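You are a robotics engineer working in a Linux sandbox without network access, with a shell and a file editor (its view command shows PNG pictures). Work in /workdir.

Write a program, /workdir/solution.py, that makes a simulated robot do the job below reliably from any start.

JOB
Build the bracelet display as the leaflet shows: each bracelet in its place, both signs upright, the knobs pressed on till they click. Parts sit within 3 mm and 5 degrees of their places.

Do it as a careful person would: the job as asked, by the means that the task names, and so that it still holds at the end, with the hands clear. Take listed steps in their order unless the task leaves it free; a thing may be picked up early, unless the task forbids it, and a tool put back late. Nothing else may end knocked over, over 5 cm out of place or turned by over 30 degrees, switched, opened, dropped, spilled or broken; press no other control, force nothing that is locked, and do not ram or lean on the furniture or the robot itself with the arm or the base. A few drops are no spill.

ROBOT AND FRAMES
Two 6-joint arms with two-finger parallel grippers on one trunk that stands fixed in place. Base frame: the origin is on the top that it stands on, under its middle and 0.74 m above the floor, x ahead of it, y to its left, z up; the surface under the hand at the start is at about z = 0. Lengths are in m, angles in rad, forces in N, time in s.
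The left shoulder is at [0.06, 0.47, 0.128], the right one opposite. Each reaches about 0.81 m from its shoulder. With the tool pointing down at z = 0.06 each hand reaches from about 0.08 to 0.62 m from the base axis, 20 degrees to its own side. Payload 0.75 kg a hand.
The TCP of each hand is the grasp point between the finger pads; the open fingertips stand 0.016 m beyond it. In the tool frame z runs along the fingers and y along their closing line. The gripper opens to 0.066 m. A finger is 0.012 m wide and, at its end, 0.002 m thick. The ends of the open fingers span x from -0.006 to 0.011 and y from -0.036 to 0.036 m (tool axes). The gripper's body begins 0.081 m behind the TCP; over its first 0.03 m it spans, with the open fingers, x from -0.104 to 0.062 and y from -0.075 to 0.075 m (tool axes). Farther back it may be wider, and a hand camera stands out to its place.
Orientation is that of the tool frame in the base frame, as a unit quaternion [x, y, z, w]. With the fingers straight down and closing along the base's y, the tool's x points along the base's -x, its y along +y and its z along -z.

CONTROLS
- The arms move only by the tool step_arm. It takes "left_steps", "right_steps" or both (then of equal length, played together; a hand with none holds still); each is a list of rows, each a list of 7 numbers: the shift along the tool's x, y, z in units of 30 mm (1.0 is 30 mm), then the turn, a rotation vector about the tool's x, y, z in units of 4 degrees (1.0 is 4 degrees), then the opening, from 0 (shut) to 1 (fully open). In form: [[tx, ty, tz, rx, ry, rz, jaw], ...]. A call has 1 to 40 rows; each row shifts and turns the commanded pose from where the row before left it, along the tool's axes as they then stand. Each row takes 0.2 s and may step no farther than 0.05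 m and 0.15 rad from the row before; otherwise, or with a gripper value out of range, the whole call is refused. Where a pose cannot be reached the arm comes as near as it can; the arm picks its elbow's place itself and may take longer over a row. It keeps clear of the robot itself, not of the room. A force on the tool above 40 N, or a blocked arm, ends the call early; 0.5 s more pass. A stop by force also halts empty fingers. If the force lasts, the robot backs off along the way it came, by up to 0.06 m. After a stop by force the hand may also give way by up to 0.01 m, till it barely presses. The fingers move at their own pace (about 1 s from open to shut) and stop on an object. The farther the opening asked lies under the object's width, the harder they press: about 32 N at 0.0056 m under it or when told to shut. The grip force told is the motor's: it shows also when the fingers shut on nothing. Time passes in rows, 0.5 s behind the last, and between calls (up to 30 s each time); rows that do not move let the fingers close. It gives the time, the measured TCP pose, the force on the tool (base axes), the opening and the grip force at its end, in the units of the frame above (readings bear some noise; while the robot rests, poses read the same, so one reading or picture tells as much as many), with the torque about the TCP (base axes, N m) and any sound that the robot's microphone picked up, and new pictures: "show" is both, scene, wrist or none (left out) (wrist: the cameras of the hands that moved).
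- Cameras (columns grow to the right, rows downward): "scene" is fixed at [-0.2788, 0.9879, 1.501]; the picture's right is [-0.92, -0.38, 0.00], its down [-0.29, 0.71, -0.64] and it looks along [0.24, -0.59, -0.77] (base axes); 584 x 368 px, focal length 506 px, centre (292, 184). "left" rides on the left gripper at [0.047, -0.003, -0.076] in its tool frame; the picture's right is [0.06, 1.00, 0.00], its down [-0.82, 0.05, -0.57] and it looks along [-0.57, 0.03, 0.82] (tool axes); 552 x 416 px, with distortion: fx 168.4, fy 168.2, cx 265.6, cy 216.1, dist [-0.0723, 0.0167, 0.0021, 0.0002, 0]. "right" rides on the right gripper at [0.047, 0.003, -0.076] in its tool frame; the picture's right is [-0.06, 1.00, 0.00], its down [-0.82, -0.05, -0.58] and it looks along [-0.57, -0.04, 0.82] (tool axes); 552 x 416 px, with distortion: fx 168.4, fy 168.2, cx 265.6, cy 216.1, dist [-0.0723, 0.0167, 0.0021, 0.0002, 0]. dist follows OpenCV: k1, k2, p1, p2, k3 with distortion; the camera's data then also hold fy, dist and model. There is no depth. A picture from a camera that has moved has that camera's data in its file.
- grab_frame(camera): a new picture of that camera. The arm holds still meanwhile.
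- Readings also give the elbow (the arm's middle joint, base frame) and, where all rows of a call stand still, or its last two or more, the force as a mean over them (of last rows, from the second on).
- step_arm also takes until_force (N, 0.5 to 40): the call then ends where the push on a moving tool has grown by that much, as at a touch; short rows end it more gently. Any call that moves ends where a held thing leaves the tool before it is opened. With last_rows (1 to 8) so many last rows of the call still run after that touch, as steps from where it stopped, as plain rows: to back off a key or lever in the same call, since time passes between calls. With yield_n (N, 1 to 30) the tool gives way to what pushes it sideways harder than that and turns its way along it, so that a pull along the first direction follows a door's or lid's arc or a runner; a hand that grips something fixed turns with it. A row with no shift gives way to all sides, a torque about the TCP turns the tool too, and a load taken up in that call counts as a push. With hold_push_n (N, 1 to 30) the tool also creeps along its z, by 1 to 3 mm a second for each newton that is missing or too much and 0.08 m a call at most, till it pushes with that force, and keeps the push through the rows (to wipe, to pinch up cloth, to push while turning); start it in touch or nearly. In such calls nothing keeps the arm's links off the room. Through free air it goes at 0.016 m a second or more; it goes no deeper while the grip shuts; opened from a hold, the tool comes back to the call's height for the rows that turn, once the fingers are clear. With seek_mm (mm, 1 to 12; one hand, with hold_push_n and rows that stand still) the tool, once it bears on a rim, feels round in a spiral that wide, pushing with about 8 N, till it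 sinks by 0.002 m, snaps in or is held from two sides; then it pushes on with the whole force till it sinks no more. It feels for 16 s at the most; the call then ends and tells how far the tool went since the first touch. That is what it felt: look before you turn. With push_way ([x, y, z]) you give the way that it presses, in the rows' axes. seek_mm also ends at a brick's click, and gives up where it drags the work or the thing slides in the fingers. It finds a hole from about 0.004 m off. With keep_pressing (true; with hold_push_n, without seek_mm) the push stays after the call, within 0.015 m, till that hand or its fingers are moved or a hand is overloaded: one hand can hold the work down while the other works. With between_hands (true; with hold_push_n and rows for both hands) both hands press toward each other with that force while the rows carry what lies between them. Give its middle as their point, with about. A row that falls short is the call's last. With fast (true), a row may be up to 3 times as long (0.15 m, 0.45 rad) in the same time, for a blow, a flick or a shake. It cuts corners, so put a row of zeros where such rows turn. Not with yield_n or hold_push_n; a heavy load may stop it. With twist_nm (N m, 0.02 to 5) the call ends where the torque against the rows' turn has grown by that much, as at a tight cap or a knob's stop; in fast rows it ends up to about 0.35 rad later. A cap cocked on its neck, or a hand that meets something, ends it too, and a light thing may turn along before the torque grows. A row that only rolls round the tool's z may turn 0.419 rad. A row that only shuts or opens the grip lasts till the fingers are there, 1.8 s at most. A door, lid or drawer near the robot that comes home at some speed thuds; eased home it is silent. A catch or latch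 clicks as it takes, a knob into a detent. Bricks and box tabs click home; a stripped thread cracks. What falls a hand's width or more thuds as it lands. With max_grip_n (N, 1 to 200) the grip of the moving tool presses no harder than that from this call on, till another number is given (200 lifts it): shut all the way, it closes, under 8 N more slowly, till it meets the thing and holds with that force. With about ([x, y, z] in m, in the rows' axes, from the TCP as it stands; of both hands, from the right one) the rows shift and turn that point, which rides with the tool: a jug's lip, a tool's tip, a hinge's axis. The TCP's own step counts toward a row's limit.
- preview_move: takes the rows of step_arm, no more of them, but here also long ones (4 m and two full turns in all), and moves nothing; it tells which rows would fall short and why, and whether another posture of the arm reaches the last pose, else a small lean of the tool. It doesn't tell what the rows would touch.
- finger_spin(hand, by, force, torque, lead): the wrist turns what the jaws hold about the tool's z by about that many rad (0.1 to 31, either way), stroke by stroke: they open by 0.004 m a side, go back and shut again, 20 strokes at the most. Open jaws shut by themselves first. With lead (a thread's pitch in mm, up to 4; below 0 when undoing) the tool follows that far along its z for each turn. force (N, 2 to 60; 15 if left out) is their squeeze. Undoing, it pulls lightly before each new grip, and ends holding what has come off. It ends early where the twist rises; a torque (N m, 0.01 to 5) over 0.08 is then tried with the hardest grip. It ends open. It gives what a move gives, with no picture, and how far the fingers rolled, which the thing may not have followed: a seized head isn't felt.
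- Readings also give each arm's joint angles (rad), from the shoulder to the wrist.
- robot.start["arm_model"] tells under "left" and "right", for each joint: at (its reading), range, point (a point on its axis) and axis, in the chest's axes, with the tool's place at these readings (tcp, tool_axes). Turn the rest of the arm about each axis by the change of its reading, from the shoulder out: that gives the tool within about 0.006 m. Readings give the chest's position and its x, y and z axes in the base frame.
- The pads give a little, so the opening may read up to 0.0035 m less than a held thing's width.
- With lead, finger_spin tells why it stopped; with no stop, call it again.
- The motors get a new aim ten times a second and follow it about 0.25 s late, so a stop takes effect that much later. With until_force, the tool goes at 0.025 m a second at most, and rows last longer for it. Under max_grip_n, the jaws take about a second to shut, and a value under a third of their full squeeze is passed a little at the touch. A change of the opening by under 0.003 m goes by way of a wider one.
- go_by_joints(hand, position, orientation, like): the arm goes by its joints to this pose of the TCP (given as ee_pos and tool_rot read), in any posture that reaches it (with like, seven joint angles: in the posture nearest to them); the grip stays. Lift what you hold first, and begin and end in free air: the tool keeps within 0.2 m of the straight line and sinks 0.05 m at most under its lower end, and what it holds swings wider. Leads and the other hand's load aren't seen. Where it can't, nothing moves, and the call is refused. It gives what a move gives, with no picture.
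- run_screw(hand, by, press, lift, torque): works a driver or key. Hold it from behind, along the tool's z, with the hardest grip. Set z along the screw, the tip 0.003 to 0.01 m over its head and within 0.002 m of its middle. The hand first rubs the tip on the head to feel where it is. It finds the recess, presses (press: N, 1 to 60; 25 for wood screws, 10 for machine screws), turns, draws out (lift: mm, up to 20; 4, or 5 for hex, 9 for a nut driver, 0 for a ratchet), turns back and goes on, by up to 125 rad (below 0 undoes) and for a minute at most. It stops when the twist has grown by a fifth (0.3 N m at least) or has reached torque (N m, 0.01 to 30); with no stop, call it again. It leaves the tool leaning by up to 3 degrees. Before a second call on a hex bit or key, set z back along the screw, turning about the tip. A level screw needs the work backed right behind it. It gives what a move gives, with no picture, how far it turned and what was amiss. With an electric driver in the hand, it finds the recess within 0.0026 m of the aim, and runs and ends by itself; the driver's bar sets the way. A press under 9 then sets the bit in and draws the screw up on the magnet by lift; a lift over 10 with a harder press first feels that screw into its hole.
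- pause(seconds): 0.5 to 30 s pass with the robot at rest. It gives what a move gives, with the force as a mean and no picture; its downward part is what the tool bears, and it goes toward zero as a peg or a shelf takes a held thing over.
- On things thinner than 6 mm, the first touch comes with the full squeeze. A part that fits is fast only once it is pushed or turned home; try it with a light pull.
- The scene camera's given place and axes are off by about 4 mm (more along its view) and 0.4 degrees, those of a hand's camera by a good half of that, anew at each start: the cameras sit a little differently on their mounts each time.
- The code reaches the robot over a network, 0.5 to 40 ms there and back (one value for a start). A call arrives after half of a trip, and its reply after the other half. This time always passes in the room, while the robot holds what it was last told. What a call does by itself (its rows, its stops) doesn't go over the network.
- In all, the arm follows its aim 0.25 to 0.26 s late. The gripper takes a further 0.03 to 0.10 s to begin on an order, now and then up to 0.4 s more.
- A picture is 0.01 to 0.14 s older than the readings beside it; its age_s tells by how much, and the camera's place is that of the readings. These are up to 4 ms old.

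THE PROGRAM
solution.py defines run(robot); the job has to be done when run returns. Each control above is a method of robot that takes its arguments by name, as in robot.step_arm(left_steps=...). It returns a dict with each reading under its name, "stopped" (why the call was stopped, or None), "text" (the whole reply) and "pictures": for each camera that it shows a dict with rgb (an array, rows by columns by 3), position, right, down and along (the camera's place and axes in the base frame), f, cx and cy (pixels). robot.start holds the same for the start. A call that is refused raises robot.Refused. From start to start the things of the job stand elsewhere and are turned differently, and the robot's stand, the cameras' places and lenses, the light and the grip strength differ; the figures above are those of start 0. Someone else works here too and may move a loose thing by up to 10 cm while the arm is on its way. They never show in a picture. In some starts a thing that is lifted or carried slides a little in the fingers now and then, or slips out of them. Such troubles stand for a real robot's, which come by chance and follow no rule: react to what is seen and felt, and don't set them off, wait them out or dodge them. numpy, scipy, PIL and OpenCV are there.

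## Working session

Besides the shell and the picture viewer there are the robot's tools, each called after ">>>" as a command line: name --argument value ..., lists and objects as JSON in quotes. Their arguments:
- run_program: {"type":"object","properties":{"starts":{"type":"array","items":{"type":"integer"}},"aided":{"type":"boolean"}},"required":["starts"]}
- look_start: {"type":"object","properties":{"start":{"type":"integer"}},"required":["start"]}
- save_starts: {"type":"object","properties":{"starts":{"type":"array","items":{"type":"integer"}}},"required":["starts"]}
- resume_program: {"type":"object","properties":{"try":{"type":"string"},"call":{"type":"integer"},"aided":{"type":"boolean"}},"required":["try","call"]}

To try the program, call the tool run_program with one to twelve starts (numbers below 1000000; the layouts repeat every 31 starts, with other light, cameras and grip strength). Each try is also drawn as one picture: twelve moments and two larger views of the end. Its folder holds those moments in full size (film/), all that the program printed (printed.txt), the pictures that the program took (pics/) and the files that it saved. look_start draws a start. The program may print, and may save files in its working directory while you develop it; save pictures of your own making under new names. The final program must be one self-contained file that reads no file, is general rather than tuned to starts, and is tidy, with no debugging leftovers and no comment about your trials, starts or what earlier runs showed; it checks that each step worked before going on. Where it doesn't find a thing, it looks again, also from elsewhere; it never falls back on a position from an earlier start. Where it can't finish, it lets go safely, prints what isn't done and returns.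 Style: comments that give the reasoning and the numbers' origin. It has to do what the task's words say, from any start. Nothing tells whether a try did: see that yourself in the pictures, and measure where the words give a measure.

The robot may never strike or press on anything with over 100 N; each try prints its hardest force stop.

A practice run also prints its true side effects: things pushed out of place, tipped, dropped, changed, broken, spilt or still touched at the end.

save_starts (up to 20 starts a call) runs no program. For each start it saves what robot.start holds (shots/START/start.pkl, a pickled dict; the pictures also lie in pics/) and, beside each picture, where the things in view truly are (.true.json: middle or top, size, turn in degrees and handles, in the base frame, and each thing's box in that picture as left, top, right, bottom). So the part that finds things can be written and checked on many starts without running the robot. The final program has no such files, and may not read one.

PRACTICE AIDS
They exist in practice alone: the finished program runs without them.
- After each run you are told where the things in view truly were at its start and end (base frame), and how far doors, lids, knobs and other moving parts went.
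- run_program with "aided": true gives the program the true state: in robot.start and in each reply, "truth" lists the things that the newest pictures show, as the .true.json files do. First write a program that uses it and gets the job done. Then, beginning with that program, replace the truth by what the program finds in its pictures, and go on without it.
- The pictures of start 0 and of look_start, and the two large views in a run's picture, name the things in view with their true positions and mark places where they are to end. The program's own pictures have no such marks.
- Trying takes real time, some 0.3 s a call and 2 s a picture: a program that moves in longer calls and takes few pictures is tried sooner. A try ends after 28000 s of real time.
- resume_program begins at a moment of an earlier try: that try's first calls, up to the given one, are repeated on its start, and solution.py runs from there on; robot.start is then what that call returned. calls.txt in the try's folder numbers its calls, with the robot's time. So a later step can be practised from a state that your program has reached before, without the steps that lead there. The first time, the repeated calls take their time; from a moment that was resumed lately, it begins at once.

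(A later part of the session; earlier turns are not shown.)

View /workdir/runs/059_start292/film.png

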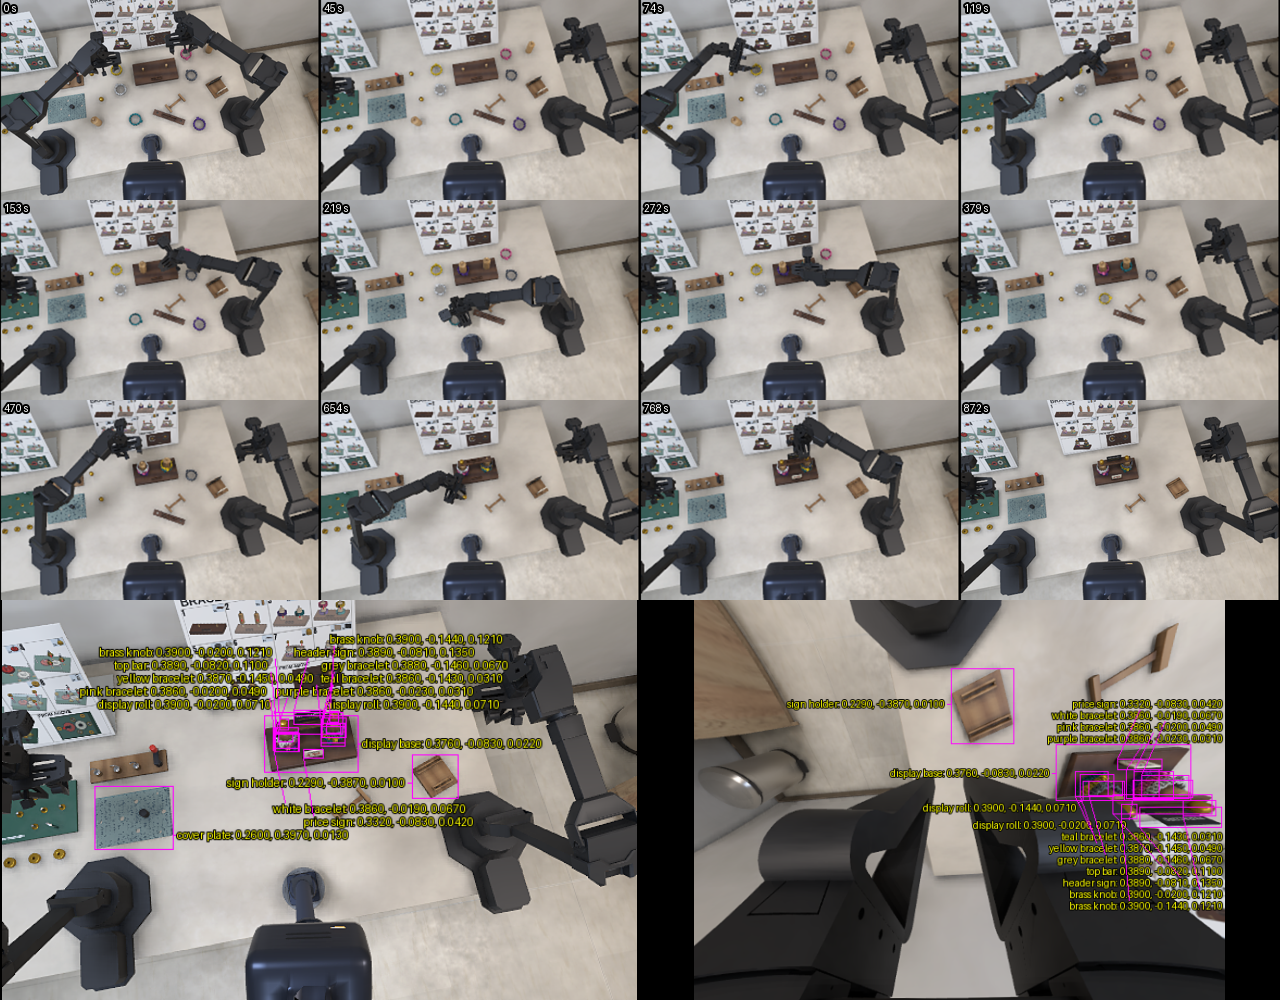

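```bash
cd /workdir; cmp solution.py runs/059_start292/solution.py && echo "identical to the tried program"; sed -n 1,45p solution.py; echo ...; grep -n -i -E "truth|debug|TODO|imwrite|imsave|\.save\(|open\(|pickle|trial|earlier run|start [0-9]|run [0-9]|layout|aided" solution.py; grep -n "^import\|^from" solution.py; grep -n "print(" solution.py; python3 -m pyflakes solution.py 2>&1 | head; ls runs/059_start292/pics/*.png | awk -F/ '{print $NF}' | tr '\n' ' '
```

```text
identical to the tried program
"""Builds the bracelet display: two rolls, six bracelets, the top bar, two knobs and two signs, in the leaflet's order.

The hands' readings are degrees out, and the parts have only a millimetre or two of play. So:
1. Each arm is calibrated with its own camera, on the display's base. The same pictures show where the parts are.
2. For each part, arm and grasp are chosen by reach and room. If no arm can do it in one carry, it is set down on the way.
3. Before the grasp the part is measured from close by. In the fingers it is measured again, at last together with the base.
4. After it is let go it is measured against the base, and set right if need be; a knob has to be heard to click.
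After any trouble (a part was moved, has slipped or doesn't go in) the step begins again from how things lie then.

Lengths are in metres and angles in radians, except in tables of sizes and where MM or DEG stands beside them.
"""
import contextlib
import itertools

import cv2
import numpy as np
from scipy.optimize import least_squares, linprog
from scipy.spatial import cKDTree
from scipy.spatial.transform import Rotation

cv2.setNumThreads(1)
MM = 0.001
DEG = np.pi / 180
UP = np.array([0.0, 0.0, 1.0])


# ------------------------------------------------------------------ poses (4 x 4 matrices)

def unit(v):
    return v / np.maximum(np.linalg.norm(v, axis=-1, keepdims=True), 1e-12)


def wrap(angle):
    return (angle + np.pi) % (2 * np.pi) - np.pi


def turn(axis, angle):
    """Pose(s) turned about x, y or z (axis 0, 1, 2)."""
    angle = np.asarray(angle, float)
    pose = np.zeros(angle.shape + (4, 4))
    i, j = (axis + 1) % 3, (axis + 2) % 3
    pose[..., axis, axis] = pose[..., 3, 3] = 1
    pose[..., i, i] = pose[..., j, j] = np.cos(angle)
    pose[..., j, i] = np.sin(angle)
    pose[..., i, j] = -np.sin(angle)
...
179:        """How well each pixel matches, if it may be darker by so much. Braided cord is rough: its brightness varies by 4 %
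12:import contextlib
13:import itertools
15:import cv2
16:import numpy as np
17:from scipy.optimize import least_squares, linprog
18:from scipy.spatial import cKDTree
19:from scipy.spatial.transform import Rotation
2021:                print(f"  and then: {trouble}")
2052:                print(f"{part.name}: no grasp is in reach and clear")
2068:                print(f"{part.name}: {trouble}")
2103:        print(f"Giving up: {trouble}.")
2107:        print(f"The hands could not be parked: {trouble}.")
2109:    print("Not done: " + ", ".join(missing) if missing else "The display is built.")
python3.13: No module named pyflakes
000_left.png 000_right.png 000_scene.png 006_right.png 008_right.png 011_right.png 013_right.png 016_right.png 018_right.png 021_right.png 023_right.png 026_right.png 028_right.png 032_left.png 035_left.png 037_left.png 039_left.png 042_left.png 044_left.png 047_left.png 050_left.png 053_left.png 055_left.png 060_left.png 063_left.png 067_left.png 073_left.png 075_left.png 078_left.png 091_left.png 093_left.png 099_right.png 101_right.png 106_right.png 111_right.png 114_right.png 116_right.png 128_right.png 130_right.png 135_right.png 142_right.png 146_right.png 148_right.png 151_right.png 155_right.png 163_right.png 165_right.png 170_right.png 176_right.png 186_right.png 188_right.png 190_right.png 200_right.png 210_right.png 212_right.png 216_right.png 218_right.png 225_right.png 237_right.png 239_right.png 251_right.png 253_right.png 257_right.png 262_right.png 277_right.png 279_right.png 281_right.png 285_right.png 294_right.png 296_right.png 302_left.png 312_left.png 321_left.png 323_left.png 325_left.png 340_right.png 344_right.png 365_right.png 367_right.png 369_right.png 374_right.png 381_right.png 383_right.png 388_left.png 391_left.png 401_left.png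 403_left.png 405_left.png 410_left.png 416_left.png 419_left.png 424_right.png 427_right.png 433_right.png 435_right.png 438_right.png 441_right.png 447_right.png 449_right.png 453_right.png 455_right.png 459_right.png 467_right.png 469_right.png 471_right.png 498_right.png 500_right.png 505_left.png 507_left.png 516_left.png 524_left.png 533_left.png 535_left.png 539_left.png 541_left.png 553_left.png 556_left.png 558_left.png 561_left.png 576_left.png 578_left.png 591_left.png 594_left.png 596_left.png 599_left.png 608_right.png 610_right.png 615_right.png 619_right.png 621_right.png 623_right.png 638_right.png 640_right.png 644_right.png 648_right.png 650_right.png 652_right.png 673_right.png 675_right.png 679_right.png 681_right.png 685_right.png 689_right.png 691_right.png 694_right.png 739_right.png 741_right.png 745_right.png 747_right.png 751_right.png 765_right.png 774_right.png 776_right.png 
```

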